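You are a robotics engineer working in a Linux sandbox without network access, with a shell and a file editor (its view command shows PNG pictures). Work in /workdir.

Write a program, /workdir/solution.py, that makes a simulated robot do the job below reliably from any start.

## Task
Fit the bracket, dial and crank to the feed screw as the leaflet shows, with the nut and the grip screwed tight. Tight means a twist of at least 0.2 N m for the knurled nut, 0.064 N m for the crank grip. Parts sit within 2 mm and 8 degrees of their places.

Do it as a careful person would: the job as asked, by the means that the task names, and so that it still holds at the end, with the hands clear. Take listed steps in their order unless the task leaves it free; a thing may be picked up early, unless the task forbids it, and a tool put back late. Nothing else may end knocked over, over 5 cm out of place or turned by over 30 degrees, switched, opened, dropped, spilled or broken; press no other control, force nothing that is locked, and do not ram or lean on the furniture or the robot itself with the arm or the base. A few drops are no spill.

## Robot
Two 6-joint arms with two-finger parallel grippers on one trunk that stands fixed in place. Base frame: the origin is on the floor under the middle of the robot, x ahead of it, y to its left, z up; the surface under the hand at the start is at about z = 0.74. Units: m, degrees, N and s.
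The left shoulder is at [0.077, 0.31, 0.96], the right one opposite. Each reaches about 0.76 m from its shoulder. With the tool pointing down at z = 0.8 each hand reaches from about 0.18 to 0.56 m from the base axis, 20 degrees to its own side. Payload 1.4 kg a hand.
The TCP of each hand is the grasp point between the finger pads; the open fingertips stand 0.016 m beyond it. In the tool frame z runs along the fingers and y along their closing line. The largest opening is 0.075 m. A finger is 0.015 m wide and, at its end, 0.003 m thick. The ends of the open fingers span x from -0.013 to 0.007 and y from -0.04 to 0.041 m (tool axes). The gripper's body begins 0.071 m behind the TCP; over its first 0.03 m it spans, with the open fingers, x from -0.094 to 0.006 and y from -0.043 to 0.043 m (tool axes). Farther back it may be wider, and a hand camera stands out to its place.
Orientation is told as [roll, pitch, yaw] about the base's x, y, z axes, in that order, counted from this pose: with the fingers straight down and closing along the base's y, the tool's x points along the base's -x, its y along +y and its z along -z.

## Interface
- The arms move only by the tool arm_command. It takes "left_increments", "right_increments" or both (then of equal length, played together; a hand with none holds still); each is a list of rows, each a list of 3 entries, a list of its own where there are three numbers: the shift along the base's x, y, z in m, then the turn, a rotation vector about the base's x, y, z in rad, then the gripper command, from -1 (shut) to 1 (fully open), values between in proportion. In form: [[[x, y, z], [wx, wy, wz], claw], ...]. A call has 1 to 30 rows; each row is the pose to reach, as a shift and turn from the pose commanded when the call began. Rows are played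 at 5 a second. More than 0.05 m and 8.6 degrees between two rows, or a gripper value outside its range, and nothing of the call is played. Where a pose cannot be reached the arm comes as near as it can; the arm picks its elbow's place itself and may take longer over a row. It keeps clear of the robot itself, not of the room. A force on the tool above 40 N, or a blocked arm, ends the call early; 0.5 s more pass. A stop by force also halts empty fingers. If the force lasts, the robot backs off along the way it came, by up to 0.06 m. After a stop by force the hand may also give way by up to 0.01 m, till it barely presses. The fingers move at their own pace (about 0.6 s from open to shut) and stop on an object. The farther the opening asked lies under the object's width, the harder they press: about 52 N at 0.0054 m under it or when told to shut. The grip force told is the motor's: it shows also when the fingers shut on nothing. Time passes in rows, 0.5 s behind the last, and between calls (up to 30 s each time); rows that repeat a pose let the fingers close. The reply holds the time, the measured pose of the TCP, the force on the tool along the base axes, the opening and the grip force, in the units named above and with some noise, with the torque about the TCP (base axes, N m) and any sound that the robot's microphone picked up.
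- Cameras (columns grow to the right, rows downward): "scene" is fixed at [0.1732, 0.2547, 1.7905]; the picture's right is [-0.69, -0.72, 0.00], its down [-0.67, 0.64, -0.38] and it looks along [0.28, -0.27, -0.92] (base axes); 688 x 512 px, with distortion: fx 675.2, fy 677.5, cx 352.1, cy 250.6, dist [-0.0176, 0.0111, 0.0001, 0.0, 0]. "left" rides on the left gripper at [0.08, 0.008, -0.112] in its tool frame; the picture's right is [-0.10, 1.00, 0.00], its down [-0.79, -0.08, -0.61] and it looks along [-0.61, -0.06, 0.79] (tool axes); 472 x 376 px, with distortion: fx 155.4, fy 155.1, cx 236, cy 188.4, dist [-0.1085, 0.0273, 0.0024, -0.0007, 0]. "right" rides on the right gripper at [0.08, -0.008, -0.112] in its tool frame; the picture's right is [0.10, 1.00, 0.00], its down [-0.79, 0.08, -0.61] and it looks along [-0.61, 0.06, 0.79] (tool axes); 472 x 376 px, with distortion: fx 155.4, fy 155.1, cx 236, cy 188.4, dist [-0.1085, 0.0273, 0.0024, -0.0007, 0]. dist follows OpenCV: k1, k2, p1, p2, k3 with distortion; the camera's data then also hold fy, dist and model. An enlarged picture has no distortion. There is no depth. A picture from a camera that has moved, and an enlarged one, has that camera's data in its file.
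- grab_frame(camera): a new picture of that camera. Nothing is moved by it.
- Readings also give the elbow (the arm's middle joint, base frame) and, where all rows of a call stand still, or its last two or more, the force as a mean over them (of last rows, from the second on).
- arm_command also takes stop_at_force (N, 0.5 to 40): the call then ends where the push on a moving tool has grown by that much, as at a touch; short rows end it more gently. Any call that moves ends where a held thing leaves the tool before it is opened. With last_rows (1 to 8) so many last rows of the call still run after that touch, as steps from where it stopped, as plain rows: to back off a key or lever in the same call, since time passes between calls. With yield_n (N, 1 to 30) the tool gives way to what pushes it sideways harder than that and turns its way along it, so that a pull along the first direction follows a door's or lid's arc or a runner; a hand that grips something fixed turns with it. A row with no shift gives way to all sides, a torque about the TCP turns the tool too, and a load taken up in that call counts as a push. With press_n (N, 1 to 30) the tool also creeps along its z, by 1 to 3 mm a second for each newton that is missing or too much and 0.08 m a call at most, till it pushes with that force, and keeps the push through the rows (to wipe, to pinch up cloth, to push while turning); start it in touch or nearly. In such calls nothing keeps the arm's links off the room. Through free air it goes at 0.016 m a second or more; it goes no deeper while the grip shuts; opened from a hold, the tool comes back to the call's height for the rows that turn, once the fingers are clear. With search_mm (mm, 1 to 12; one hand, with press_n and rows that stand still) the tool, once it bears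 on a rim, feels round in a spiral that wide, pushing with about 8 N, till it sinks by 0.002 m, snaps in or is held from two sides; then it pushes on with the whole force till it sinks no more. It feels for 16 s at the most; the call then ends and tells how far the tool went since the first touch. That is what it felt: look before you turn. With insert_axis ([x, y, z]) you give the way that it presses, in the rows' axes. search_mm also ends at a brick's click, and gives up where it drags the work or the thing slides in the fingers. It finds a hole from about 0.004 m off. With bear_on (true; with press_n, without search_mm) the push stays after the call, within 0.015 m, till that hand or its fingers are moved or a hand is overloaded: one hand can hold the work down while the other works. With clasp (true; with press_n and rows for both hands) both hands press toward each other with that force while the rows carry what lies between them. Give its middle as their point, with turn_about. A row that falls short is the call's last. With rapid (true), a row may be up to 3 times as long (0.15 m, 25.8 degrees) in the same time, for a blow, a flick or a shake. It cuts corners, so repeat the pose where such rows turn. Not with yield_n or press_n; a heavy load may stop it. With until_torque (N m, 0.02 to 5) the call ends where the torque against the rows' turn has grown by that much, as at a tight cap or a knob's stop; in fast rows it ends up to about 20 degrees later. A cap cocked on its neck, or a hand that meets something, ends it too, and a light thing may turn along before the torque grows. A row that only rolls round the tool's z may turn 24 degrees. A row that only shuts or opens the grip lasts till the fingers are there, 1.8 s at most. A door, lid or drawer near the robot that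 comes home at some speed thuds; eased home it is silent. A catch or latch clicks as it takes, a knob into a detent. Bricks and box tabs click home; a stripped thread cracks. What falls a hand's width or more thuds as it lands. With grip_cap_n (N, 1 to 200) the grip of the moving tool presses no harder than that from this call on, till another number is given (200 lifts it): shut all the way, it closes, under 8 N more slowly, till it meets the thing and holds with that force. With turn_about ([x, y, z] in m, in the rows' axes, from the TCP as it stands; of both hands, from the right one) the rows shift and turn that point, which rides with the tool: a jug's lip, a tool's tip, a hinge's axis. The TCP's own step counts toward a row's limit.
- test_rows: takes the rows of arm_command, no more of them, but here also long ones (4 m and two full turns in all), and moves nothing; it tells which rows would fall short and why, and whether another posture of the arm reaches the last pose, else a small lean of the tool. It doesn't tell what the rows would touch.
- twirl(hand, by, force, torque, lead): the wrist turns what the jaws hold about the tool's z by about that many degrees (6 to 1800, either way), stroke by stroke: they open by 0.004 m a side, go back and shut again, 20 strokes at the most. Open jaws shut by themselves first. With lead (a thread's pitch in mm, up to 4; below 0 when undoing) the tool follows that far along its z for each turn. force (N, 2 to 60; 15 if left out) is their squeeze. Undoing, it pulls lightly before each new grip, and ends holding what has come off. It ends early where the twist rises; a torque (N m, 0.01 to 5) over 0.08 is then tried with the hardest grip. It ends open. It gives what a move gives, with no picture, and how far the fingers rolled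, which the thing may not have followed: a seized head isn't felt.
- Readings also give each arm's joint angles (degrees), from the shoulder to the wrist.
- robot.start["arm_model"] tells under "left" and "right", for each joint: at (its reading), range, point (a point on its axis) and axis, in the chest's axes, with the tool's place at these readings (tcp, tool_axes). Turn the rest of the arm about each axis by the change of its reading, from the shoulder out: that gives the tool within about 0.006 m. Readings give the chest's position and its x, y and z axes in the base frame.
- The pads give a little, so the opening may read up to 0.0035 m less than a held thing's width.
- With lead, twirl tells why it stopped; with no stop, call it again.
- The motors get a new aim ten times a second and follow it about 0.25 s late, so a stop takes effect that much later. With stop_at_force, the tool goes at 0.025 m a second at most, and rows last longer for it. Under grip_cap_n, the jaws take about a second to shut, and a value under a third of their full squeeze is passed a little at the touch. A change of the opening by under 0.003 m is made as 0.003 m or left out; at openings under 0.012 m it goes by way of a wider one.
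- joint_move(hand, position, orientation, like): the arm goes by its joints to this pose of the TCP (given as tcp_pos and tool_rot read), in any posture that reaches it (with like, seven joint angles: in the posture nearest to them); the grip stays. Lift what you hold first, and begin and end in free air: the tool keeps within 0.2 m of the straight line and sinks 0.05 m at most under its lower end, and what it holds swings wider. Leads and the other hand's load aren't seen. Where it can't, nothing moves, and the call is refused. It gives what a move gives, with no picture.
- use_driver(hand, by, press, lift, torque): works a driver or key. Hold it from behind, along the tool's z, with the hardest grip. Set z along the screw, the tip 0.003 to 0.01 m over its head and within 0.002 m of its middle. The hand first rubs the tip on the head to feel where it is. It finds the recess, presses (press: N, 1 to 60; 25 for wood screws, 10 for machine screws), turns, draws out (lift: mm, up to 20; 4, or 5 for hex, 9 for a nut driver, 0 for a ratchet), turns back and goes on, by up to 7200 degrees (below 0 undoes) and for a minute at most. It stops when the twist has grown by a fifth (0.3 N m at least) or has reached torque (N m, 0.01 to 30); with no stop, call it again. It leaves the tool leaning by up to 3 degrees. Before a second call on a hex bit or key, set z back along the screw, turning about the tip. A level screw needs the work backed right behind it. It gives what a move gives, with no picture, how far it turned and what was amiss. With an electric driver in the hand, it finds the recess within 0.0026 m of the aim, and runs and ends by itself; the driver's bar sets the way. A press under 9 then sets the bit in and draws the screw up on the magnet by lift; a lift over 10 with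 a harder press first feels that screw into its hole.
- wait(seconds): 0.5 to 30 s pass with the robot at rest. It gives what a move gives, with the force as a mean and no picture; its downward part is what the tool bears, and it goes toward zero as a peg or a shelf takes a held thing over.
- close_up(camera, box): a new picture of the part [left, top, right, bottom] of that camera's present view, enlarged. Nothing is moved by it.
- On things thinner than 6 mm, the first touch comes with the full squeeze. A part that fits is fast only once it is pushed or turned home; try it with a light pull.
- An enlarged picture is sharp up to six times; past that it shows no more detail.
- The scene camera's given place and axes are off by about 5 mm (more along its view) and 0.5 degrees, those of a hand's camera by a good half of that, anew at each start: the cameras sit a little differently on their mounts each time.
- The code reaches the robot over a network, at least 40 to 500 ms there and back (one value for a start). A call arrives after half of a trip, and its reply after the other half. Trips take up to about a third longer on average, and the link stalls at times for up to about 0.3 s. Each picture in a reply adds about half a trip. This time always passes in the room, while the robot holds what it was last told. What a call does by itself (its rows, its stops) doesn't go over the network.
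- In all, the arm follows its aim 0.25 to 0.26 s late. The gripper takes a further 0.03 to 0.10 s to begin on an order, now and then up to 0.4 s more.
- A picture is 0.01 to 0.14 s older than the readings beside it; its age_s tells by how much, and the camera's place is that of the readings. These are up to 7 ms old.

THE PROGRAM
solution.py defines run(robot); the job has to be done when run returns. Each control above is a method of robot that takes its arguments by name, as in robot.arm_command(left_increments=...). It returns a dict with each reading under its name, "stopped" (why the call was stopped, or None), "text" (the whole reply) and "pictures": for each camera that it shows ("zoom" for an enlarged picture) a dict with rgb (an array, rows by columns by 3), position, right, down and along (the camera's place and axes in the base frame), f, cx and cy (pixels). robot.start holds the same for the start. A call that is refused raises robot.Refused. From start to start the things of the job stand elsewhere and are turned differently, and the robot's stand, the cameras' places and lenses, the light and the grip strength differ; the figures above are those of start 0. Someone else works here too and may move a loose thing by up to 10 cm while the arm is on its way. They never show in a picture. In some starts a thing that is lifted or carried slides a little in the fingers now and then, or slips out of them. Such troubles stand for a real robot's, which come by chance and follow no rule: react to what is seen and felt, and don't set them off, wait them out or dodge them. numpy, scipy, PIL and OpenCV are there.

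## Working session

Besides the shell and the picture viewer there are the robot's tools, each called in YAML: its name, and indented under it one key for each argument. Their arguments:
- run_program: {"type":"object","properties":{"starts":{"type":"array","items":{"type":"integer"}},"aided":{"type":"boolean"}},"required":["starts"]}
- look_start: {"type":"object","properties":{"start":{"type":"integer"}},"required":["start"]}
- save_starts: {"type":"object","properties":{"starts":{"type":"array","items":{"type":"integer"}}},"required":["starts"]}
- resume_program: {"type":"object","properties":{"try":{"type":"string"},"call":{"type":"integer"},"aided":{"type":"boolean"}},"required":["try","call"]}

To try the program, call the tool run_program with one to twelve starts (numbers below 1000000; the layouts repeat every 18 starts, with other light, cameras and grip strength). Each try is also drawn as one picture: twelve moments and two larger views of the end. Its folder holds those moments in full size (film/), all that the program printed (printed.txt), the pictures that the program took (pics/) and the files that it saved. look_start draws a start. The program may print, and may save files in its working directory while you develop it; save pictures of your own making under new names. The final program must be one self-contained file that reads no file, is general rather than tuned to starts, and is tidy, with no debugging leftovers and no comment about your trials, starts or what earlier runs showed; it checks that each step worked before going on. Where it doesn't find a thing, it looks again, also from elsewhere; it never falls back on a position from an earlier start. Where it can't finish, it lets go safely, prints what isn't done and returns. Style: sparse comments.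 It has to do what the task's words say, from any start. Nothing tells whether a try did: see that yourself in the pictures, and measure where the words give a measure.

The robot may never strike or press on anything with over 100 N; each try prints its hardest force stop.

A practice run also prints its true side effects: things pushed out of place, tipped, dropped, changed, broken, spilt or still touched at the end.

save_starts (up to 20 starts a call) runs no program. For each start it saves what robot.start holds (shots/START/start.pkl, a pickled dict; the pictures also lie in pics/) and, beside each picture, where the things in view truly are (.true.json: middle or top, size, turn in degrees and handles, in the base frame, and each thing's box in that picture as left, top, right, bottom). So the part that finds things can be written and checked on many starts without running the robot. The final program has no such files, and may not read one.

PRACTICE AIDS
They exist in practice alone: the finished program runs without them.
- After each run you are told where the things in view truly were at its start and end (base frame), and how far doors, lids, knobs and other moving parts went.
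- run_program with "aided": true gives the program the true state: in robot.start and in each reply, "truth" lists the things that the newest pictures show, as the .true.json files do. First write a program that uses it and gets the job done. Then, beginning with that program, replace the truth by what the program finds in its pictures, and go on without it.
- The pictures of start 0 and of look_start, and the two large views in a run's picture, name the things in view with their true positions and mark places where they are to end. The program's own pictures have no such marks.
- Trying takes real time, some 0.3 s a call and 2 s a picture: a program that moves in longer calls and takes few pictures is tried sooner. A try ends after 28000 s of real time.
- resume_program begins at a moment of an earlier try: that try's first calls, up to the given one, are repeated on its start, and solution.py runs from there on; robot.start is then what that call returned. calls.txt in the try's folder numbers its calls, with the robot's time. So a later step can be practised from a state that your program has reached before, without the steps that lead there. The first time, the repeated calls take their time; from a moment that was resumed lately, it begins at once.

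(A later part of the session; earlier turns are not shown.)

```bash
cd /workdir && cat src/f_bench.py src/b_kin.py
```

```text
@dataclass(eq=False)
class Part:
    kind: Kind
    seat: float             # height of its foot over the board once fitted
    pose: np.ndarray = None
    home: np.ndarray = None     # where it was last picked up
    fitted: bool = False

    @property
    def body(self):
        return self.kind.shape, self.pose

    @property
    def middle(self):
        return apply(self.pose, UP * self.kind.height * MM / 2)

    def corners(self, margin):
        P = apply(self.pose, self.kind.shape.edges[::7, 0])
        return np.concatenate([P + d * margin for d in np.r_[np.eye(3), -np.eye(3)]])


def entry(part):
    """The height over the board at which a part's foot meets what it goes on."""
    return 0.164 if part.kind is GRIP else 0.181


def spread(shift, z, tilt, turn):
    return np.array([shift * MM, shift * MM, z * MM, *np.radians([tilt, tilt, turn])])


class Bench:
    """What is known of the board and the parts, and the looking and moving that keep it up to date."""

    # Middle, half sides, corner radius, foot and top of what stands fixed, in mm from the screw's foot.
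    HOLDERS = np.array([(0, -270, 14, 14, 0, 0, 14), (0, -145, 20, 4, 0, 0, 7), (0, -185, 20, 4, 0, 0, 7),
                        (-115, 110, 0, 0, 9, 0, 16), (-115, 170, 0, 0, 9, 0, 16), (-105, 250, 0, 0, 11, 0, 10),
                        (-5, 250, 0, 0, 6, 0, 12), (-115, -110, 0, 0, 13, 0, 11), (-115, -175, 0, 0, 7, 0, 11),
                        (-115, -240, 0, 0, 4, 0, 10)]) * MM
    FIXTURES = np.r_[HOLDERS, np.array([(0, 0, 900, 900, 0, -900, -15), (-35, 0, 140, 360, 0, -900, 0),
                                        (0, 0, 27, 33, 0, 0, 26), (230, 0, 95, 300, 0, -900, 260)]) * MM]
    SPINDLE = np.array([(0, 0, 0, 0, 13, 0, 92), (0, 0, 0, 0, 7, 0, 181)]) * MM
    TRUNK = np.array([(0, 0, 185, 395, 0, 815, 872), (60, 300, 0, 0, 55, 860, 1000), (60, -300, 0, 0, 55, 860, 1000)]) * MM

    def __init__(self, robot):
        self.robot = robot
        self.arms = [Arm(robot, "left"), Arm(robot, "right")]
        self.base = None
        self.tint = {}
        self.parts = [Part(kind, seat * MM) for kind, seat in STEPS]

    @property
    def crank(self):
        return next(p for p in self.parts if p.kind is CRANK)

    def other(self, arm):
        return self.arms[arm is self.arms[0]]

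    def seat(self, part, yaw=0):
        at = apply(self.base, UP * part.seat)
        if part.kind is GRIP:
            at[:2] = apply(self.crank.pose, [THROW, 0, 0])[:2]
        return frame(at, self.base[:3, :3] @ rot_z(yaw))

    def threaded(self, part):
        """Whether a part is on the screw, or in the crank's hole, however far down."""
        off = gap(part.pose, self.seat(part))
        return norm(off[:2]) < 0.006 and -0.006 < off[2] < entry(part) - part.seat - 0.002 and tilt_of(part.pose) < 30

    # Seeing

    def landmarks(self):
        return [(BOARD, self.base), (SCREW, self.base)]

    def bodies(self, but=None):
        return [p.body for p in self.parts if p.pose is not None and p is not but]

    def dress(self, view, arm=None):
        if arm:
            view.T = arm.pose @ arm.mount
        view.covers = [(hand(a.opening), a.pose) for a in self.arms]
        return view

    def match_board(self, view, pivot, doubt, base):
        """The move that lays the board on the picture, its covariance and support."""
        marks, rest = [(BOARD, base), (SCREW, base)], self.bodies()
        starts = [np.eye(4)]
        if np.trace(doubt[3:, 3:]) > 0.014 ** 2:
            starts += seek(view, marks, pivot, doubt, rest, 2)
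        found = []
        for start in starts:
            move, cov, support = fit([view], [(s, start @ T) for s, T in marks], pivot, 9 * doubt,
                                     [(s, start @ T) for s, T in rest], 9, spread(1.5, 1.5, 0.4, 0.4), 0.7)
            found.append((move @ start, 3 * cov + np.diag(spread(0.15, 0.15, 0.04, 0.04) ** 2), support))
        return max(found, key=lambda f: f[2])

    def look(self, arm):
        """A picture whose board shows where the hand truly is."""
        view = self.dress(arm.picture())
        pose = arm.pose
        for wider in (0, 1):
            doubt = arm.doubt() + wider * np.diag(spread(4, 4, 1.2, 1.2) ** 2)
            move, cov, support = self.match_board(view, pose[:3, 3], doubt, self.base)
            note("look", arm.side, support, gap(inv(move) @ pose, pose), view=view, bodies=[(s, move @ T) for s, T in self.landmarks()])
            if support > 0.45:
                arm.learn(inv(move) @ pose, cov)
                break
        return self.dress(view, arm)

    def find_board(self):
        for x, y, pitch in [(0.34, 0.2, 10), (0.36, 0.14, 25), (0.3, 0.3, 0)]:
            for arm in self.arms:
                arm.follow([raised(arm.pose, max(0, 1.03 - arm.pose[2, 3])),
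                            frame([x, y * arm.sign, 1.04], hand_axes(-10 * arm.sign, pitch))], hold=2)
            views = [self.dress(arm.picture()) for arm in self.arms]
            guess = guess_board(views)
            found = [self.match_board(v, a.read[:3, 3], a.doubt() + np.diag(spread(12, 0, 0, 2) ** 2), guess)
                     for a, v in zip(self.arms, views)]
            note("board", guess[:2, 3], [f[2] for f in found])
            if min(f[2] for f in found) < 0.5:
                continue
            tools = [inv(move @ guess) @ arm.read for arm, (move, _, _) in zip(self.arms, found)]
            read, local = (np.array([complex(*T[:2, 3]) for T in poses]) for poses in ([a.read for a in self.arms], tools))
            turn = np.angle((read[0] - read[1]) / (local[0] - local[1]))
            at = (read - local * np.exp(1j * turn)).mean()
            self.base = frame([at.real, at.imag, BOARD_TOP], rot(UP * turn))
            for arm, tool, (_, cov, _) in zip(self.arms, tools, found):
                arm.learn(self.base @ tool, cov)
            return
        raise Trouble("the board with the feed screw wasn't found")

    def calibrate(self, arm):
        """Finds how the camera sits on the hand, from the fingertips against the board."""
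        shape = fingertips(arm.opening)
        for x, y in [(-0.09, 0.2), (-0.12, 0.14), (-0.06, 0.26)]:
            self.travel(arm, self.stance(arm, x, y * arm.sign, 0.12))
            self.look(arm)
            tips = [shape.edges[shape.edges[:, 0, 1] * side > 0, 0] for side in (1, -1)]
            views = [arm.zoom(apply(arm.pose, P[P[:, 2] > -0.005])) for P in tips]
            for v in views:
                v.T = arm.camera
            T, support = locate(views, shape, [np.eye(4)], 0.009, spread(2.5, 3.5, 0.25, 0.25))
            note("mount", arm.side, support, gap(T, np.eye(4)), view=views[0], bodies=[(shape, T)])
            if support > 0.6:
                arm.remount(inv(T) @ arm.camera)
                return
        raise Trouble(f"the {arm.side} fingertips weren't seen")

    def stance(self, arm, x, y, z):
        """The steepest pose for looking down from about this place over the board."""
        at = apply(self.base, [x, y, z])
        inward = unit((arm.chain.root - at) * [1, 1, 0])
        poses = [frame(at + inward * back, hand_axes(0, pitch))
                 for back in np.arange(0, 0.3, 0.03) for pitch in (5, 15)]
        return poses[np.argmax(arm.room(poses) > 4)]

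    def off_board(self, point):
        """How far outside the board's edge a point lies, and the way out."""
        x, y, _ = apply(inv(self.base), point)
        far, way = max([(-0.175 - x, (-1, 0)), (x - 0.105, (1, 0)), (y - 0.36, (0, 1)), (-0.36 - y, (0, -1))])
        return far, self.base[:3, :2] @ way

    def measure(self, view, part, reach, turns=(0,), tilt=0):
        """A loose part's pose from an enlarged picture: on one of the floors, or leaning on the board's edge."""
        kind, others = part.kind, self.landmarks() + self.bodies(part)
        middle, ray = UP * kind.height * MM / 2, part.middle - view.eye
        turn, radius = 8 if kind.period or 0 < tilt < 180 else 0, kind.width / 2 * MM
        yaw = bearing(part.pose[:2, 2]) if 0 < tilt < 180 else yaw_of(part.pose) if kind.period else 0

        def along(z, lean=None):
            poses = [resting(kind, UP * (BOARD_TOP + z * MM), yaw + t, tilt) for t in turns]
            mid = apply(poses[0], middle)
            at = view.eye + ray * (mid[2] - view.eye[2]) / ray[2]
            return [nudge(T, np.r_[at - mid, np.zeros(3) if lean is None else lean], mid) for T in poses]

        found = []
        for z in (-15, 0) if tilt else (-15, 0, 5.5 if kind is GRIP else 7):
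            guesses = along(z)
            far = self.off_board(apply(guesses[0], middle))[0]
            if far > 0 if z < 0 else far < 0.006:
                T, support = locate([view], kind.shape, guesses, reach, spread(8, 0.3, 2 if turn and tilt else 0.2, turn), others)
                spots = apply(inv(self.base) @ T, [(x * MM, 0, 0) for x, _, _ in kind.bulk]) * [1, 1, 0]
                aside = self.distances(spots, self.HOLDERS).min()
                if tilt or (aside < 0.004) == (z > 0):
                    found.append((T, support))
                if not tilt and z == 0 and aside < radius and support < 0.8:
                    T, support = locate([view], kind.shape, along(3.5), reach, spread(3, 3, 6, turn), others)
                    found.append((T, support - 0.08))
        far, way = self.off_board(part.middle)
        if tilt in (0, 180) and -0.012 < far < 2 * radius + 0.01 and way[0] < 0.5:
            for lean in (np.arange(12, 40, 12) if reach > 0.012 else [None]):
                guesses = along(-5, np.cross(UP, way) * np.radians(lean)) if lean else [part.pose]
                T, support = locate([view], kind.shape, guesses, reach, spread(3, 3, 8, turn), others)
                found.append((T, support - 0.05))
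        T, support = max(found, key=lambda f: f[1], default=(part.pose, 0))
        note("measure", kind.name, tilt, [f[1] for f in found], apply(inv(self.base), T[:3, 3]), tilt_of(T), yaw_of(T), view=view, bodies=[(kind.shape, T)])
        return T, support

    def identify(self, view, part, lying):
        """The pose and support of a part that may lie any way round."""
        kind = part.kind
        turns = np.arange(0, kind.period, 15 if kind is BRACKET else 180) if kind.period else [0]
        found = [self.measure(view, part, 0.018, turns)]
        for tilt in RESTS.get(kind, ()):
            if tilt == 180:
                found.append(self.measure(view, part, 0.018, tilt=tilt))
            elif lying and found[0][1] < 0.8:
                found.append(self.measure(view, part, 0.018, np.arange(0, 360, 15), tilt))
        return max(found, key=lambda f: f[1])

    def spot(self, arm, lying=False):
        """Looks for the parts whose places aren't known, from where the arm is."""
        view = self.look(arm)
        missing = {p.kind for p in self.parts if p.pose is None}
        hints = [(score * (0.6 if kind in (GRIP, CRANK) else 1), kind, T) for kind in KINDS if kind in missing
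                 for score, T in scan(view, self.base, kind) if score > (0.15 if lying else 0.27)]
        for score, kind, T in sorted(hints, key=lambda h: -h[0]):
            part = next((p for p in self.parts if p.kind is kind and p.pose is None), None)
            ray = apply(T, UP * kind.height * MM) - view.eye
            floor = view.eye + ray * (BOARD_TOP + MM - view.eye[2]) / ray[2]
            x = apply(inv(self.base), T[:3, 3])[0]
            if part is None or not -0.3 < x < 0.135 or not view.clear(floor[None], self.landmarks() + self.bodies())[0]:
                continue
            part.pose = T
            zoom = self.dress(arm.zoom(part.corners(0.02)))
            part.pose, support = self.identify(zoom, part, lying)
            a = np.arange(24) * np.pi / 12
            face = np.c_[np.cos(a), np.sin(a), 0 * a] * np.mean(kind.face) * MM + UP * kind.height * MM
            if tilt_of(part.pose) > 45:
                face = (face - UP * kind.height * MM / 2) * [1, 1, 0] + UP * kind.height * MM / 2
            colour = likeness(view.sample(view.project(apply(part.pose, face))), board_tint(view, self.base), kind).mean()
            note("spot", kind.name, score, support, colour, tilt_of(part.pose))
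            astray = kind in RACKED and (tilt_of(part.pose) > 5 or part.pose[2, 3] < BOARD_TOP + 0.003)
            if support < 0.66 or colour < 0.1 or astray and not lying:
                part.pose = None

    def survey(self, wanted, near=None):
        """Looks from one place after another till the wanted parts are found; first round the point `near`."""
        places = [(arm, x, y * arm.sign, z)
                  for x, y, z in [(-0.11, 0.2, 0.19), (-0.13, 0.06, 0.24), (-0.05, 0.33, 0.17), (-0.2, 0.2, 0.19),
                                  (-0.02, 0.16, 0.15), (-0.15, 0.42, 0.19)] for arm in self.arms]
        if near is not None:
            x, y, _ = apply(inv(self.base), near)
            places.sort(key=lambda p: np.hypot(p[1] + 0.04 - x, p[2] - y))
            places.insert(0, (self.arms[int(near[1] < 0)], x - 0.04, y, 0.17 if abs(y) > 0.12 else 0.24))
        for arm, *place in places:
            if all(p.pose is not None for p in wanted):
                return
            self.park(self.other(arm))
            self.travel(arm, self.stance(arm, *place))
            self.spot(arm, near is not None)

    # Keeping clear

    def obstacles(self, but=()):
        back, rows = inv(self.base), []
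        for p in self.parts:
            if p.pose is None or p in but:
                continue
            T = back @ p.pose
            if tilt_of(T) < 45:
                rows += [(*apply(T, [x * MM, 0, 0])[:2], 0, 0, r * MM, T[2, 3],
                          apply(T, [x * MM, 0, top * MM])[2] + r * MM * norm(T[2, :2])) for x, r, top in p.kind.bulk]
            else:
                P, mid = apply(back, p.corners(0)), apply(back, p.middle)[:2]
                rows.append((*mid, 0, 0, np.linalg.norm(P[:, :2] - mid, axis=1).max(), P[:, 2].min(), P[:, 2].max()))
        rows += [(*apply(back, [x, y, 0])[:2], a, b, r, z0 - BOARD_TOP, z1 - BOARD_TOP)
                 for x, y, a, b, r, z0, z1 in self.TRUNK]
        return np.r_[rows, self.FIXTURES]

    @staticmethod
    def distances(P, blocks):
        x, y, z = (P[..., i, None] for i in range(3))
        cx, cy, a, b, r, z0, z1 = blocks.T
        side = np.hypot(np.maximum(np.abs(x - cx) - a, 0), np.maximum(np.abs(y - cy) - b, 0)) - r
        over = np.maximum(z - z1, z0 - z)
        return (np.hypot(np.maximum(side, 0), np.maximum(over, 0)) + np.minimum(np.maximum(side, over), 0)).min(-1)

    def clearance(self, poses, balls, blocks):
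        T = inv(self.base) @ np.array(poses)
        P = balls[:, :3] @ T[:, :3, :3].transpose(0, 2, 1) + T[:, None, :3, 3]
        return (self.distances(P, blocks) - balls[:, 3]).min(1)

    def limb_clearance(self, arm, q, blocks):
        balls = arm.chain.limb(q)
        return (self.distances(apply(inv(self.base), balls[..., :3]), blocks) - balls[..., 3]).min(1)

    @staticmethod
    def apart(moving, standing):
        """The gap between each row of one arm's balls and all of the other's."""
        standing = standing.reshape(-1, 4)
        flat = moving.reshape(-1, 4)
        gaps = cdist(flat[:, :3], standing[:, :3]) - standing[:, 3] - flat[:, 3:]
        return gaps.reshape(len(moving), -1).min(1)

    def route(self, arm, goal):
        """The clearest way to a pose: its poses, and how far each keeps from the things around."""
        start, balls, other, load = arm.pose, hand_balls(arm.opening), self.other(arm).balls(), arm.load
        if load:
            points = apply(arm.held, load.kind.shape.edges[::9, 0])
            balls = np.r_[balls, np.c_[points, np.full(len(points), 0.003)]]
        blocks = np.r_[self.obstacles([load]), self.SPINDLE]

        def room(q):
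            clear = np.minimum(self.clearance(arm.chain.forward(q)[0], balls, blocks), self.limb_clearance(arm, q, blocks))
            return clear, np.minimum(clear, self.apart(arm.chain.balls(q, arm.opening), other) - 0.04)

        ends = room(arm.chain.solve([start, goal])[0])[1]
        found = []
        for back, high in [(None, 0), *((b, h) for b in (0, 0.05, 0.11) for h in (0.88, 0.94, 1.0, 1.05))]:
            vias = [] if back is None else [
                nudge(T, np.r_[unit(arm.chain.root - T[:3, 3])[:2] * back, max(0, high - T[2, 3]), 0, 0, 0])
                for T in (start, goal)]
            q, spare = arm.chain.solve([start, *vias, goal])
            if vias and spare[1:-1].min() < min(3, spare[0], spare[-1]) - 0.5:
                continue
            q = np.concatenate([np.linspace(a, b, int(np.abs(b - a).max() / 0.05) + 2)[1:] for a, b in zip(q, q[1:])])
            path = arm.chain.forward(q)[0]
            way = np.cumsum(np.linalg.norm(np.diff(np.r_[[start], path][:, :3, 3], axis=0), axis=1))
            wanted = np.minimum(0.025, np.minimum(ends[0] + 0.3 * way, ends[1] + 0.3 * (way[-1] - way)))
            clear, free = room(q)
            lack = max(0, (wanted - free).max() - 0.002)
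            found.append((lack + 0.005 * way[-1], [*path[:-1], goal], clear))
            if lack == 0:
                break
        return min(found, key=lambda f: f[0])[1:]

    def travel(self, arm, goal, polite=False):
        """Takes the hand to a pose, slowly where it passes close. The other hand makes room, unless polite."""
        other = self.other(arm)
        if arm.room([goal])[0] < -5:
            raise Trouble(f"the {arm.side} arm can't reach where it has to go")
        for _ in range(3):
            if norm(gap(goal, arm.pose) * [1, 1, 1, 0.1, 0.1, 0.1]) < 0.008:
                return
            path, clear = self.route(arm, goal)
            if not polite and self.apart(arm.balls(path), other.balls()).min() < 0.075:
                self.park(other)
                path, clear = self.route(arm, goal)
            note("travel", arm.side, goal[:3, 3], clear[[0, clear.argmin(), -1]])
            if clear.min() < min(clear[0], 0) - 0.002:
                raise Trouble(f"the {arm.side} arm has no clear way")
            pace = np.clip(0.25 + clear / 0.05, 0.3, 1)
            stopped = arm.follow(path, 0.03 * pace, 0.11 * pace, hold=2)
            if not stopped or norm(gap(goal, arm.pose)[:3]) < 0.012:
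                return
            if "other arm" not in stopped or polite:
                break
            self.park(other)
        raise Trouble(f"the {arm.side} arm was stopped on its way: {stopped}")

    def park(self, arm):
        self.travel(arm, frame([0.29, 0.43 * arm.sign, 1.03], hand_axes(10 * arm.sign, 15)), polite=True)


class Chain:
    """An arm's joints: turret, shoulder, elbow, wrist pitch, wrist yaw and roll."""

    JOINTS = [0, 1, 3, 4, 5, 6]

    def __init__(self, start, side):
        model = start["arm_model"][side]
        chest = frame(start["chest position"], square(np.transpose(start["chest axes"])))
        self.at = np.radians(model["at"])[self.JOINTS]
        self.low, self.high = np.radians(model["range"])[self.JOINTS].T
        self.points = apply(chest, model["point"])[self.JOINTS]
        self.axes = unit(np.array(model["axis"])[self.JOINTS] @ chest[:3, :3].T)
        self.tool = chest @ frame(model["tcp"], square(np.transpose(model["tool_axes"])))
        self.root = self.points[0]

    @cached_property
    def table(self):
        """Postures to start solving from, and a tree to find the nearest."""
        q = np.random.default_rng(0).uniform(np.maximum(self.low, [-1.9, -9, 0.6, -9, 0.25, -9]),
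                                             np.minimum(self.high, [1.9, 9, 9, 9, 2.9, 9]), (20000, 6))
        T, _, joints = self.forward(q)
        ahead = ((joints[:, 3] - self.root) * (joints[:, 1] - self.root))[:, :2].sum(1) > 0
        return q[ahead], cKDTree(self.marks(T[ahead]))

    @staticmethod
    def marks(T):
        return np.c_[T[:, :3, 3] - 0.17 * T[:, :3, 2], 0.1 * T[:, :3, 1], 0.15 * T[:, :3, 2]]

    def forward(self, q):
        """Tool poses, Jacobians and the joints' places for rows of joint angles."""
        R, t = np.tile(np.eye(3), (len(q), 1, 1)), np.zeros((len(q), 3))
        points, axes = [], []
        for point, axis, angle in zip(self.points, self.axes, (q - self.at).T):
            points.append(R @ point + t)
            axes.append(R @ axis)
            R = R @ rot(angle[:, None] * axis)
            t = points[-1] - R @ point
        T = np.tile(np.eye(4), (len(q), 1, 1))
        T[:, :3, :3], T[:, :3, 3] = R @ self.tool[:3, :3], R @ self.tool[:3, 3] + t
        points, axes = np.stack(points, 1), np.stack(axes, 1)
        J = np.concatenate([np.cross(axes, T[:, None, :3, 3] - points), axes], 2)
        return T, J.transpose(0, 2, 1), points

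    def solve(self, poses):
        """Joint angles for the poses, and how many degrees each stays inside the joints' ranges."""
        poses = np.reshape(poses, (-1, 4, 4))
        postures, tree = self.table
        q = postures[tree.query(self.marks(poses))[1]]
        size, todo = np.zeros(len(q)), np.arange(len(q))
        for _ in range(16):
            T, J, _ = self.forward(q[todo])
            goal = poses[todo]
            miss = np.c_[goal[:, :3, 3] - T[:, :3, 3], rotvec(goal[:, :3, :3] @ T[:, :3, :3].transpose(0, 2, 1))]
            size[todo] = np.linalg.norm(miss * [1, 1, 1, 0.2, 0.2, 0.2], axis=1)
            Jt = J.transpose(0, 2, 1)
            step = (Jt @ np.linalg.solve(J @ Jt + 1e-6 * np.eye(6), miss[..., None]))[..., 0]
            q[todo] += step / np.maximum(1, np.abs(step).max(1) / 0.4)[:, None]
            q[:, 2] = np.maximum(q[:, 2], np.radians(STRAIGHT_ELBOW + 3))
            todo = todo[size[todo] > 1e-6]
            if not len(todo):
                break
        room = np.minimum(q - self.low, self.high - q)
        room[:, 2] = np.minimum(room[:, 2], 4.5 * (1 - np.cos((q[:, 2] - np.radians(STRAIGHT_ELBOW)) / 2)))
        return np.clip(q, self.low, self.high), np.where(size < 1e-4, np.degrees(room.min(1)), -1 - size / 0.003)

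    def limb(self, q):
        """Balls (x, y, z, radius) that fill the forearm and the wrist's motors, for rows of joint angles."""
        _, J, joints = self.forward(q)
        elbow, wrist, knuckle = joints[:, 2:3], joints[:, 3:4], joints[:, 4:5]
        out = J[:, None, 3:, 4] * np.sign(self.axes[4] @ (self.points[4] - self.points[5]))
        P = np.concatenate([knuckle + out * [[0.005], [0.035]], elbow + (wrist - elbow) * np.linspace(0, 1, 6)[:, None]], 1)
        return np.dstack([P, np.full(P.shape[:2], 0.045)])

    def balls(self, q, opening):
        """The same for the whole of hand and forearm."""
        T, hand = self.forward(q)[0], hand_balls(opening)
        P = hand[:, :3] @ T[:, :3, :3].transpose(0, 2, 1) + T[:, None, :3, 3]
        return np.concatenate([np.dstack([P, np.tile(hand[:, 3], (len(q), 1))]), self.limb(q)], 1)
```

```bash
cd /workdir && cat src/a_geom.py src/e_scan.py
```

```text
from dataclasses import dataclass
from functools import cached_property, lru_cache
from itertools import product

import cv2
import numpy as np
from scipy.linalg import block_diag
from scipy.spatial import ConvexHull, cKDTree
from scipy.spatial.distance import cdist
from scipy.spatial.transform import Rotation

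MM = 1e-3
UP = np.array([0.0, 0.0, 1.0])
TOOL_DOWN = np.diag([-1.0, 1.0, -1.0])
STRAIGHT_ELBOW = 14


def rot(vec):
    return Rotation.from_rotvec(vec).as_matrix()


def rotvec(R):
    return Rotation.from_matrix(R).as_rotvec()


def rot_z(deg):
    return rot(UP * np.radians(deg))


def unit(v):
    return v / np.maximum(np.linalg.norm(v, axis=-1, keepdims=True), 1e-12)


def square(M):
    u, _, vt = np.linalg.svd(M)
    return u @ vt


def norm(v):
    return float(np.linalg.norm(v))


def wrap(deg, period=360.0):
    return (deg + period / 2) % period - period / 2


def frame(p=(0, 0, 0), R=None):
    T = np.eye(4)
    T[:3, 3] = p
    if R is not None:
        T[:3, :3] = R
    return T


def inv(T):
    return frame(-T[:3, :3].T @ T[:3, 3], T[:3, :3].T)


def apply(T, P):
    return np.asarray(P, float) @ T[:3, :3].T + T[:3, 3]


def nudge(T, d, pivot=None):
    """T shifted by d[:3] and turned by d[3:] about pivot, all in base axes."""
    pivot = T[:3, 3] if pivot is None else pivot
    R = rot(d[3:])
    return frame(pivot + R @ (T[:3, 3] - pivot) + d[:3], R @ T[:3, :3])


def raised(T, height):
    return frame(T[:3, 3] + UP * height, T[:3, :3])


def gap(A, B):
    """The nudge that takes B to A."""
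    return np.r_[A[:3, 3] - B[:3, 3], rotvec(A[:3, :3] @ B[:3, :3].T)]


def yaw_of(T):
    return np.degrees(np.arctan2(T[1, 0] - T[0, 1], T[0, 0] + T[1, 1]))


def bearing(v):
    return np.degrees(np.arctan2(v[1], v[0]))


def heading_of(tool):
    return wrap(bearing(tool[:3, 1]) - 90)


def tilt_of(T):
    return np.degrees(np.arccos(np.clip(T[2, 2], -1, 1)))


def hand_axes(yaw, pitch):
    """Fingers leaning `pitch` degrees from straight down toward the heading `yaw`."""
    return rot_z(yaw) @ rot([0, -np.radians(pitch), 0]) @ TOOL_DOWN


class Shape:
    """A solid as sampled edges, round outlines and convex blocks. Given in mm, kept in m."""

    def __init__(self, step=1.5):
        self.step = step
        self.edges = np.zeros((0, 4, 3))    # point, tangent and the normals of both faces
        self.sharp = np.zeros(0, bool)
        self.cones = np.zeros((0, 6))       # axis x and y, radius, height, normal's r and z
        self.blocks = []

    def _add(self, P, T, N1, N2, sharp):
        rows = np.stack(np.broadcast_arrays(P * MM, T, N1, N2), 1)
        self.edges = np.concatenate([self.edges, rows])
        self.sharp = np.r_[self.sharp, np.full(len(rows), sharp)]

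    def line(self, a, b, n1, n2, sharp=True):
        a, b = np.array(a, float), np.array(b, float)
        n = max(1, round(norm(b - a) / self.step))
        s = (np.arange(n)[:, None] + 0.5) / n
        self._add(a + s * (b - a), unit(b - a), np.array(n1, float), np.array(n2, float), sharp)
        return self

    def block(self, points):
        points = np.asarray(points, float) * MM
        planes = np.unique(ConvexHull(points).equations.round(7), axis=0)
        mid = (points.max(0) + points.min(0)) / 2
        self.blocks.append((planes, mid, np.linalg.norm(points - mid, axis=1).max()))
        return self

    def lathe(self, profile, at=(0, 0), hidden=(), solid=True):
        """profile: (r, z) going out along the bottom, up the outside and in along the top."""
        prof = np.array(profile, float)
        d = unit(np.diff(prof, axis=0))
        normals = np.c_[d[:, 1], -d[:, 0]]
        for i in range(1, len(prof) - 1):
            r, z = prof[i]
            if i in hidden:
                continue
            n = max(12, round(2 * np.pi * r / self.step))
            a = (np.arange(n) + 0.5) * 2 * np.pi / n
            out = np.c_[np.cos(a), np.sin(a), 0 * a]
            n1, n2 = (out * m[0] + UP * m[1] for m in normals[i - 1:i + 1])
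            self._add(out * r + [*at, z], np.cross(UP, out), n1, n2, normals[i - 1] @ normals[i] < 0.9)
        ring = np.arange(16) * np.pi / 8
        for a, b, m in zip(prof[:-1], prof[1:], normals):
            if m[0] > 0.5:
                n = max(1, round(norm(b - a) / self.step))
                rz = a + (np.arange(n)[:, None] + 0.5) / n * (b - a)
                rows = np.c_[np.tile(at, (n, 1)) * MM, rz * MM, np.tile(m, (n, 1))]
                self.cones = np.concatenate([self.cones, rows])
                if solid and b[1] - a[1] > 1.2:
                    self.block([(at[0] + r * np.cos(t), at[1] + r * np.sin(t), z) for r, z in (a, b) for t in ring])
        return self

    def prism(self, outline, z0, z1, hole=False, foot=True):
        """outline: counter-clockwise. A hole gives its upper rim alone."""
        pts = np.array(outline, float)
        d = unit(np.roll(pts, -1, 0) - pts)
        side = np.c_[d[:, 1], -d[:, 0], np.zeros(len(d))] * (-1 if hole else 1)
        for i, (a, b) in enumerate(zip(pts, np.roll(pts, -1, 0))):
            self.line([*a, z1], [*b, z1], side[i], UP)
            if not hole:
                self.line([*a, z0], [*a, z1], side[i - 1], side[i], side[i - 1] @ side[i] < 0.5)
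                if foot:
                    self.line([*a, z0], [*b, z0], side[i], -UP)
        return self if hole else self.block([(*p, z) for p in pts for z in (z0, z1)])

    def box(self, x0, x1, y0, y1, z0, z1, **kw):
        return self.prism([(x0, y0), (x1, y0), (x1, y1), (x0, y1)], z0, z1, **kw)

    def contour(self, eye):
        """Points and tangents of the edges that face the eye, and which of them are outline."""
        P, T, N1, N2 = self.edges.transpose(1, 0, 2)
        f1, f2 = (((eye - P) * N).sum(1) > 0 for N in (N1, N2))
        keep = (f1 != f2) | (f1 & self.sharp)
        P, T, rim = [P[keep]], [T[keep]], [(f1 != f2)[keep]]
        x, y, r, z, nr, nz = self.cones.T
        c = (nr * r + nz * (z - eye[2])) / (nr * np.hypot(eye[0] - x, eye[1] - y) + 1e-9)
        ok = np.abs(c) < 1
        for s in (1, -1):
            a = np.arctan2(eye[1] - y, eye[0] - x) + s * np.arccos(np.clip(c, -1, 1))
            P.append(np.c_[x + r * np.cos(a), y + r * np.sin(a), z][ok])
            T.append(np.c_[-nz * np.cos(a), -nz * np.sin(a), nr][ok])
            rim.append(np.ones(ok.sum(), bool))
        return np.concatenate(P), np.concatenate(T), np.concatenate(rim)

    def hides(self, eye, P, slack=0.25 * MM):
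        """Which points lie behind this solid, seen from the eye."""
        out = np.zeros(len(P), bool)
        ray = P - eye
        way = unit(ray)
        for planes, mid, radius in self.blocks:
            near = np.flatnonzero(~out & (np.linalg.norm(np.cross(way, mid - eye), axis=1) < radius))
            if not len(near):
                continue
            start = planes[:, :3] @ eye + planes[:, 3] + slack
            rate = ray[near] @ planes[:, :3].T
            t = -start / np.where(np.abs(rate) < 1e-12, 1e-12, rate)
            enter = np.where(rate < 0, t, 0).max(1)
            leave = np.where(rate >= 0, t, 1).min(1)
            out[near] = enter < np.minimum(leave, 1)
        return out


def edge_field(img, blur):
    """Edge direction as a doubled angle; its length saturates with the contrast."""
    img = np.sqrt(img + 20) * 22
    gx, gy = (cv2.Sobel(img, cv2.CV_32F, *d) / 8 for d in ((1, 0), (0, 1)))
    xx, yy, xy = (gx * gx).sum(2), (gy * gy).sum(2), (gx * gy).sum(2)
    return cv2.GaussianBlur(np.dstack([xx - yy, 2 * xy]) / (xx + yy + 50)[..., None], (0, 0), blur)


def stencil(uv, n):
    """Edge points drawn for matching against an edge field, and the pixel of its corner."""
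    corner = np.floor(uv.min(0)).astype(int)
    x, y = (uv - corner).astype(int).T
    out = np.zeros((y.max() + 1, x.max() + 1, 2), np.float32)
    np.add.at(out, (y, x), np.c_[n[:, 0] ** 2 - n[:, 1] ** 2, 2 * n[:, 0] * n[:, 1]] / len(uv))
    return out, corner


def correlate(field, mask, corner, low, high):
    """The match of a stencil for all shifts from low to high (x, y)."""
    (x0, y0), (x1, y1) = corner + low, corner + high + mask.shape[1::-1]
    crop = cv2.warpAffine(field, np.float32([[1, 0, -x0], [0, 1, -y0]]), (int(x1 - x0), int(y1 - y0)),
                          flags=cv2.INTER_NEAREST)
    return cv2.matchTemplate(crop, mask, cv2.TM_CCORR)


class View:
    """A picture with the pose T (right, down, along) of its camera."""

    def __init__(self, pic):
        self.rgb = np.asarray(pic["rgb"])
        self.img = cv2.GaussianBlur(self.rgb.astype(np.float32), (0, 0), 0.8)
        self.read = frame(pic["position"], square(np.c_[pic["right"], pic["down"], pic["along"]]))
        self.T = self.read.copy()
        self.f = np.array([pic["f"], pic.get("fy", pic["f"])])
        self.c = np.array([pic["cx"], pic["cy"]])
        self.dist = np.array(pic.get("dist", np.zeros(5)), float)
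        self.size = np.array(self.rgb.shape[1::-1])
        self.covers = []

    @cached_property
    def field(self):
        return edge_field(self.img, 1.2)

    @property
    def eye(self):
        return self.T[:3, 3]

    def project(self, P):
        C = (np.asarray(P, float) - self.eye) @ self.T[:3, :3]
        depth = np.maximum(C[..., 2], 1e-3)
        x, y = C[..., 0] / depth, C[..., 1] / depth
        k1, k2, p1, p2, k3 = self.dist
        r2 = x * x + y * y
        g = 1 + r2 * (k1 + r2 * (k2 + r2 * k3))
        xy = np.stack([x * g + 2 * p1 * x * y + p2 * (r2 + 2 * x * x),
                       y * g + p1 * (r2 + 2 * y * y) + 2 * p2 * x * y], -1)
        return np.clip(xy * self.f + self.c, -1e5, 1e5)

    def inside(self, uv, margin=3):
        return ((uv > margin) & (uv < self.size - 1 - margin)).all(-1)

    def sample(self, uv):
        uv = np.asarray(uv, np.float32) - 0.5
        flat = uv.reshape(-1, 2)
        pad = -len(flat) % 512
        grid = np.r_[flat, np.zeros((pad, 2), np.float32)].reshape(-1, 512, 2)
        got = cv2.remap(self.img, grid, None, cv2.INTER_LINEAR, borderMode=cv2.BORDER_REPLICATE)
        return got.reshape(-1, 3)[:len(flat)].reshape(*uv.shape[:-1], 3)

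    def clear(self, P, bodies=()):
        """Which points are in the picture and hidden neither by the bodies nor by the hands."""
        ok = self.inside(self.project(P))
        for shape, T in [*bodies, *self.covers]:
            back = inv(T)
            idx = np.flatnonzero(ok)
            ok[idx] = ~shape.hides(apply(back, self.eye), apply(back, P[idx]))
        return ok

    def contour(self, shape, T, bodies=()):
        P, tangent, rim = shape.contour(apply(inv(T), self.eye))
        P, tangent = apply(T, P), tangent @ T[:3, :3].T
        ok = self.clear(P, [(shape, T), *(b for b in bodies if b[0] is not shape or b[1] is not T)])
        return P[ok], tangent[ok], rim[ok]

    def normals(self, P, tangent):
        uv = self.project(P)
        t = unit(self.project(P + tangent * 1e-4) - uv)
        return uv, np.c_[-t[:, 1], t[:, 0]]

    def slopes(self, uv, n, reach, along=1.0):
        """Edge strength at whole steps from -reach to reach along the normals."""
        steps = np.arange(-reach - 1, reach + 2)[None, :, None]
        t = np.c_[n[:, 1], -n[:, 0]][:, None] * along
        line = uv[:, None] + steps * n[:, None]
        prof = (self.sample(line - t) + self.sample(line) + self.sample(line + t)) / 3
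        level = np.sqrt((prof[:, 2:] + prof[:, :-2]).mean(2) / 256 + 0.1)
        return np.linalg.norm(prof[:, 2:] - prof[:, :-2], axis=2) / (2 * level)

    def offsets(self, uv, n, sigma, along=1.0):
        """Distance along each normal to the likeliest edge, and how far to trust it."""
        reach = int(np.ceil(2.5 * sigma.max())) + 1
        g = self.slopes(uv, n, reach, along)
        steps = np.arange(-reach + 1, reach)
        a, b, c = g[:, :-2], g[:, 1:-1], g[:, 2:]
        place = steps + 0.5 * (a - c) / np.minimum(a - 2 * b + c, -1e-6)
        worth = np.where((b >= a) & (b > c), b * b / (b * b + 64) * np.exp(-0.5 * (place / sigma[:, None]) ** 2), 0)
        best = worth.argmax(1)
        rows = np.arange(len(uv))
        top = worth[rows, best]
        strength = b[rows, best]
        trust = np.where(top > 0, strength ** 2 / (strength ** 2 + 64), 0) * top / (worth.sum(1) + 1e-9)
        return np.where(top > 0, place[rows, best], 0), trust

    def jacobian(self, P, n, pivot):
        """Pixels along n for each unit of a nudge of the points about pivot."""
        uv = self.project(P)
        G = np.stack([((self.project(P + e) - uv) * n).sum(1) / 1e-5 for e in np.eye(3) * 1e-5], 1)
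        return np.c_[G, np.cross(P - pivot, G)]


def fit(views, bodies, pivot, spread, others=(), rounds=8, search=None, floor=1.0, worth=np.inf):
    """The rigid move that lays the bodies' edges on those of the pictures.

    spread: how far it may be off (shift in m, turn in rad, or a covariance); search: how far to look;
    worth: how many independent points a picture counts for at most.
    Returns the move, its covariance and the share of the contour that found an edge."""
    def cov(s):
        return np.array(s) if np.ndim(s) == 2 else np.diag(np.square(s) + 1e-14)
    stiff, wide = np.linalg.inv(cov(spread)), cov(spread if search is None else search)
    d, H, support = np.zeros(6), stiff, 0.0
    for k in range(rounds):
        move = nudge(np.eye(4), d, pivot)
        placed = [(shape, move @ T) for shape, T in bodies]
        if k % 3 == 0:
            seen = [[np.concatenate(a) for a in zip(*(v.contour(*b, [*placed, *others]) for b in placed))]
                    for v in views]
            since = inv(move)
        shrink = max(0.0, 1 - k / max(rounds - 3, 1)) ** 2
        rows = []
        for v, (P, tangent, _) in zip(views, seen):
            if len(P) < 3:
                continue
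            P, tangent = apply(move @ since, P), tangent @ (move @ since)[:3, :3].T
            uv, n = v.normals(P, tangent)
            J = v.jacobian(P, n, pivot + d[:3])
            sigma = np.minimum(np.sqrt(((J @ wide) * J).sum(1)) * shrink + floor, 25)
            rows.append((J, *v.offsets(uv, n, sigma), sigma, np.full(len(P), min(1, worth / len(P)))))
        if not rows:
            break
        J, off, trust, sigma, share = (np.concatenate(a) for a in zip(*rows))
        step = np.zeros(6)
        for scale in (1.0, 0.7, 0.5, 0.5):
            w = share * trust / (1 + ((off - J @ step) / (sigma * scale)) ** 2) ** 2 / sigma ** 2
            H = (J.T * w) @ J + stiff
            step = np.linalg.solve(H, (J.T * w) @ off - stiff @ d)
        near = np.maximum(floor, 0.3 * MM * np.linalg.norm(J[:, :3], axis=1))
        support = float(np.mean((np.abs(off - J @ step) < near) & (trust > 0.15)))
        d = np.r_[d[:3] + step[:3], rotvec(rot(step[3:]) @ rot(d[3:]))]
    return nudge(np.eye(4), d, pivot), np.linalg.inv(H), support


def locate(views, shape, guesses, reach, spread, others=(), hinge=None, least=0.3):
    """Finds a shape up to `reach` from the best of the guesses. Returns its pose and support.

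    hinge: a turn, as a rotation vector, that it may have made beyond the spread;
    least: the share of its contour that has to be in sight for full support."""
    best = -np.inf, guesses[0]
    for guess in guesses:
        rows, shifts, total = [], [], 0.0
        for v in views:
            P, tangent, _ = v.contour(shape, guess, others)
            if len(P) < 12:
                continue
            mid = P.mean(0)
            r = int(min(reach * v.f[0] / norm(mid - v.eye), 150)) + 1
            score = correlate(v.field, *stencil(*v.normals(P, tangent)), -r, r)
            far = np.square(np.arange(-r, r + 1) / r)
            score *= 1 - 0.15 * (far[:, None] + far)
            total += score.max()
            shifts += list(np.array(np.unravel_index(score.argmax(), score.shape))[::-1] - r)
            rows += list(v.jacobian(np.array([mid, mid]), np.eye(2), mid)[:, :3])
        if rows and total > best[0]:
            A = np.array(rows) * spread[:3]
            shift = np.linalg.solve(A.T @ A + np.eye(3), A.T @ shifts) * spread[:3]
            best = total, nudge(guess, np.r_[shift, 0, 0, 0])
    T = best[1]
    search = np.minimum(spread, [0.5 * MM] * 3 + [0.15] * 3)
    cov = np.diag(np.square(spread) + 1e-14)
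    if hinge is not None:
        cov[3:, 3:] += np.outer(hinge, hinge)
        search[3:] = np.maximum(search[3:], np.minimum(np.abs(hinge), 0.15))
    move, _, support = fit(views, [(shape, T)], T[:3, 3], cov, others, 9, search, 1.3, 40)
    T = move @ T
    shown = max(len(v.contour(shape, T, others)[0]) / len(shape.contour(apply(inv(T), v.eye))[0]) for v in views)
    return T, support * min(1, shown / least)


def seek(view, bodies, pivot, cov, others=(), count=3):
    """A random search for moves, within cov, that bring the bodies near the picture's edges."""
    P, tangent, _ = (np.concatenate(a) for a in zip(*(view.contour(*b, [*bodies, *others]) for b in bodies)))
    if len(P) < 20:
        return
    every = len(P) // 250 + 1
    P, tangent = P[::every], tangent[::every]
    uv, n = view.normals(P, tangent)
    J = np.stack([view.jacobian(P, np.tile(e, (len(P), 1)), pivot) for e in np.eye(2)], 1) @ np.linalg.cholesky(cov)
    wanted = np.c_[n[:, 0] ** 2 - n[:, 1] ** 2, 2 * n[:, 0] * n[:, 1]]
    size = np.sqrt(np.median((J ** 2).sum((1, 2))))
    fields = [cv2.GaussianBlur(view.field, (0, 0), size * k + 0.3) for k in (0.15, 0.08, 0.03)]
    rng = np.random.default_rng(0)

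    def score(samples, field):
        x, y = np.clip(uv[..., None] + J @ samples.T, 0, view.size[:, None] - 1).astype(int).transpose(1, 0, 2)
        return np.einsum("psk,pk->s", field[y, x], wanted) * np.exp(-0.01 * (samples ** 2).sum(1))

    first = rng.normal(size=(4000, 6)) * 1.2
    merit = score(first, fields[0])
    for _ in range(count):
        best = first[merit.argmax()]
        merit[np.linalg.norm(np.einsum("pik,sk->spi", J[::10], first - best), axis=2).mean(1) < 0.5 * size] = -np.inf
        for field, spread in zip([fields[0], fields[1], fields[1], fields[2]], (0.5, 0.35, 0.2, 0.1)):
            near = best + rng.normal(size=(300, 6)) * spread
            best = near[np.argsort(score(near, field))[-5:]].mean(0)
        yield nudge(np.eye(4), np.linalg.cholesky(cov) @ best, pivot)


def tints(rgb):
    r, g, b = np.moveaxis(np.log(rgb + 8), -1, 0)
    return np.stack([r - g, b - g, g], -1)


def likeness(rgb, tint, kind):
    return np.exp(-0.5 * (((tints(rgb) - tint - kind.colour) / [0.1, 0.12, 0.3]) ** 2).sum(-1))


def flatten(view, base, xs, ys, z):
    """The picture laid on a level grid of the frame `base`, and where it shows that plane."""
    P = apply(base, np.stack(np.broadcast_arrays(xs[None], ys[:, None], z), -1))
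    coarse = P[::4, ::4]
    seen = view.clear(coarse.reshape(-1, 3)).reshape(coarse.shape[:2])
    seen = cv2.resize(seen.astype(np.float32), P.shape[1::-1])
    return view.sample(view.project(P)), seen


def board_tint(view, base):
    img, seen = flatten(view, base, np.arange(-0.17, 0.1, 0.005), np.arange(-0.35, 0.35, 0.005), 0)
    return np.median(tints(img[seen > 0.9]), axis=0) if (seen > 0.9).sum() > 50 else None


def peaks(score, count, apart):
    score = score.copy()
    for _ in range(count):
        y, x = np.unravel_index(score.argmax(), score.shape)
        yield score[y, x], x, y
        cv2.circle(score, (int(x), int(y)), int(apart), -9.0, -1)


def scan(view, base, kind, count=4, step=1.25 * MM):
    """The likeliest places for a part on and round the board, as (score, pose)."""
    x0, y0, _ = apply(inv(base), view.eye)
    xs, ys = np.arange(x0 - 0.12, x0 + 0.42, step), np.arange(y0 - 0.3, y0 + 0.3, step)
    top = (kind.height + 3) * MM
    img, seen = flatten(view, base, xs, ys, top)
    tint = board_tint(view, base)
    if tint is None:
        return []
    alike = likeness(img, tint, kind).astype(np.float32) * seen
    span = np.hypot(*np.mgrid[-20:21, -20:21]) * step / MM
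    face = ((span >= kind.face[0]) & (span <= kind.face[1])).astype(np.float32)
    colour = cv2.filter2D(alike, -1, face / face.sum())
    field = edge_field(img, 0.7) * seen[..., None]
    P, tangent, _ = kind.shape.contour(UP)
    upper = P[:, 2] > (kind.height - (7 if kind is GRIP else 1.2)) * MM
    turns = np.arange(0, 360, 6) if kind is CRANK else [0]
    edges = np.array([correlate(field, *stencil(P[upper] @ rot_z(turn)[:2].T / step + 0.5,
                                                np.cross(tangent[upper], UP) @ rot_z(turn)[:2].T),
                                np.zeros(2, int), np.array([len(xs), len(ys)]) - 1) for turn in turns])
    score = (edges.max(0) + 0.1) * (colour + 0.15)
    return [(s, base @ frame([xs[x], ys[y], 3 * MM], rot_z(turns[edges[:, y, x].argmax()])))
            for s, x, y in peaks(score, count, 15 * MM / step)]


def guess_board(views, step=0.008):
    """Where a board-sized patch of light wood stands out most."""
    xs, ys = np.arange(0, 1.0, step), np.arange(-0.8, 0.8, step)
    total = 0
    for view in views:
        img, seen = flatten(view, np.eye(4), xs, ys, BOARD_TOP)
        red, blue, light = np.moveaxis(tints(img), -1, 0)
        wood = np.clip(light - 4.4, 0, 0.8) * (red - blue > 0.22) * (red > 0)
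        total = total + (wood - 0.3) * seen
    grid = np.stack(np.meshgrid(*[np.arange(-60, 61) * step] * 2), -1)
    found = []
    for yaw in range(-30, 31, 5):
        x, y = np.moveaxis(grid @ rot_z(yaw)[:2, :2], -1, 0)
        out = np.maximum(np.abs(x + 0.035) - 0.14, np.abs(y) - 0.36)
        score = cv2.filter2D(total, -1, (out < 0) * 2.0 - (out < 0.04), borderType=cv2.BORDER_CONSTANT)
        best, i, j = next(peaks(score, 1, 1))
        found.append((best, frame([xs[i], ys[j], BOARD_TOP], rot_z(yaw))))
    return max(found, key=lambda f: f[0])[1]
```

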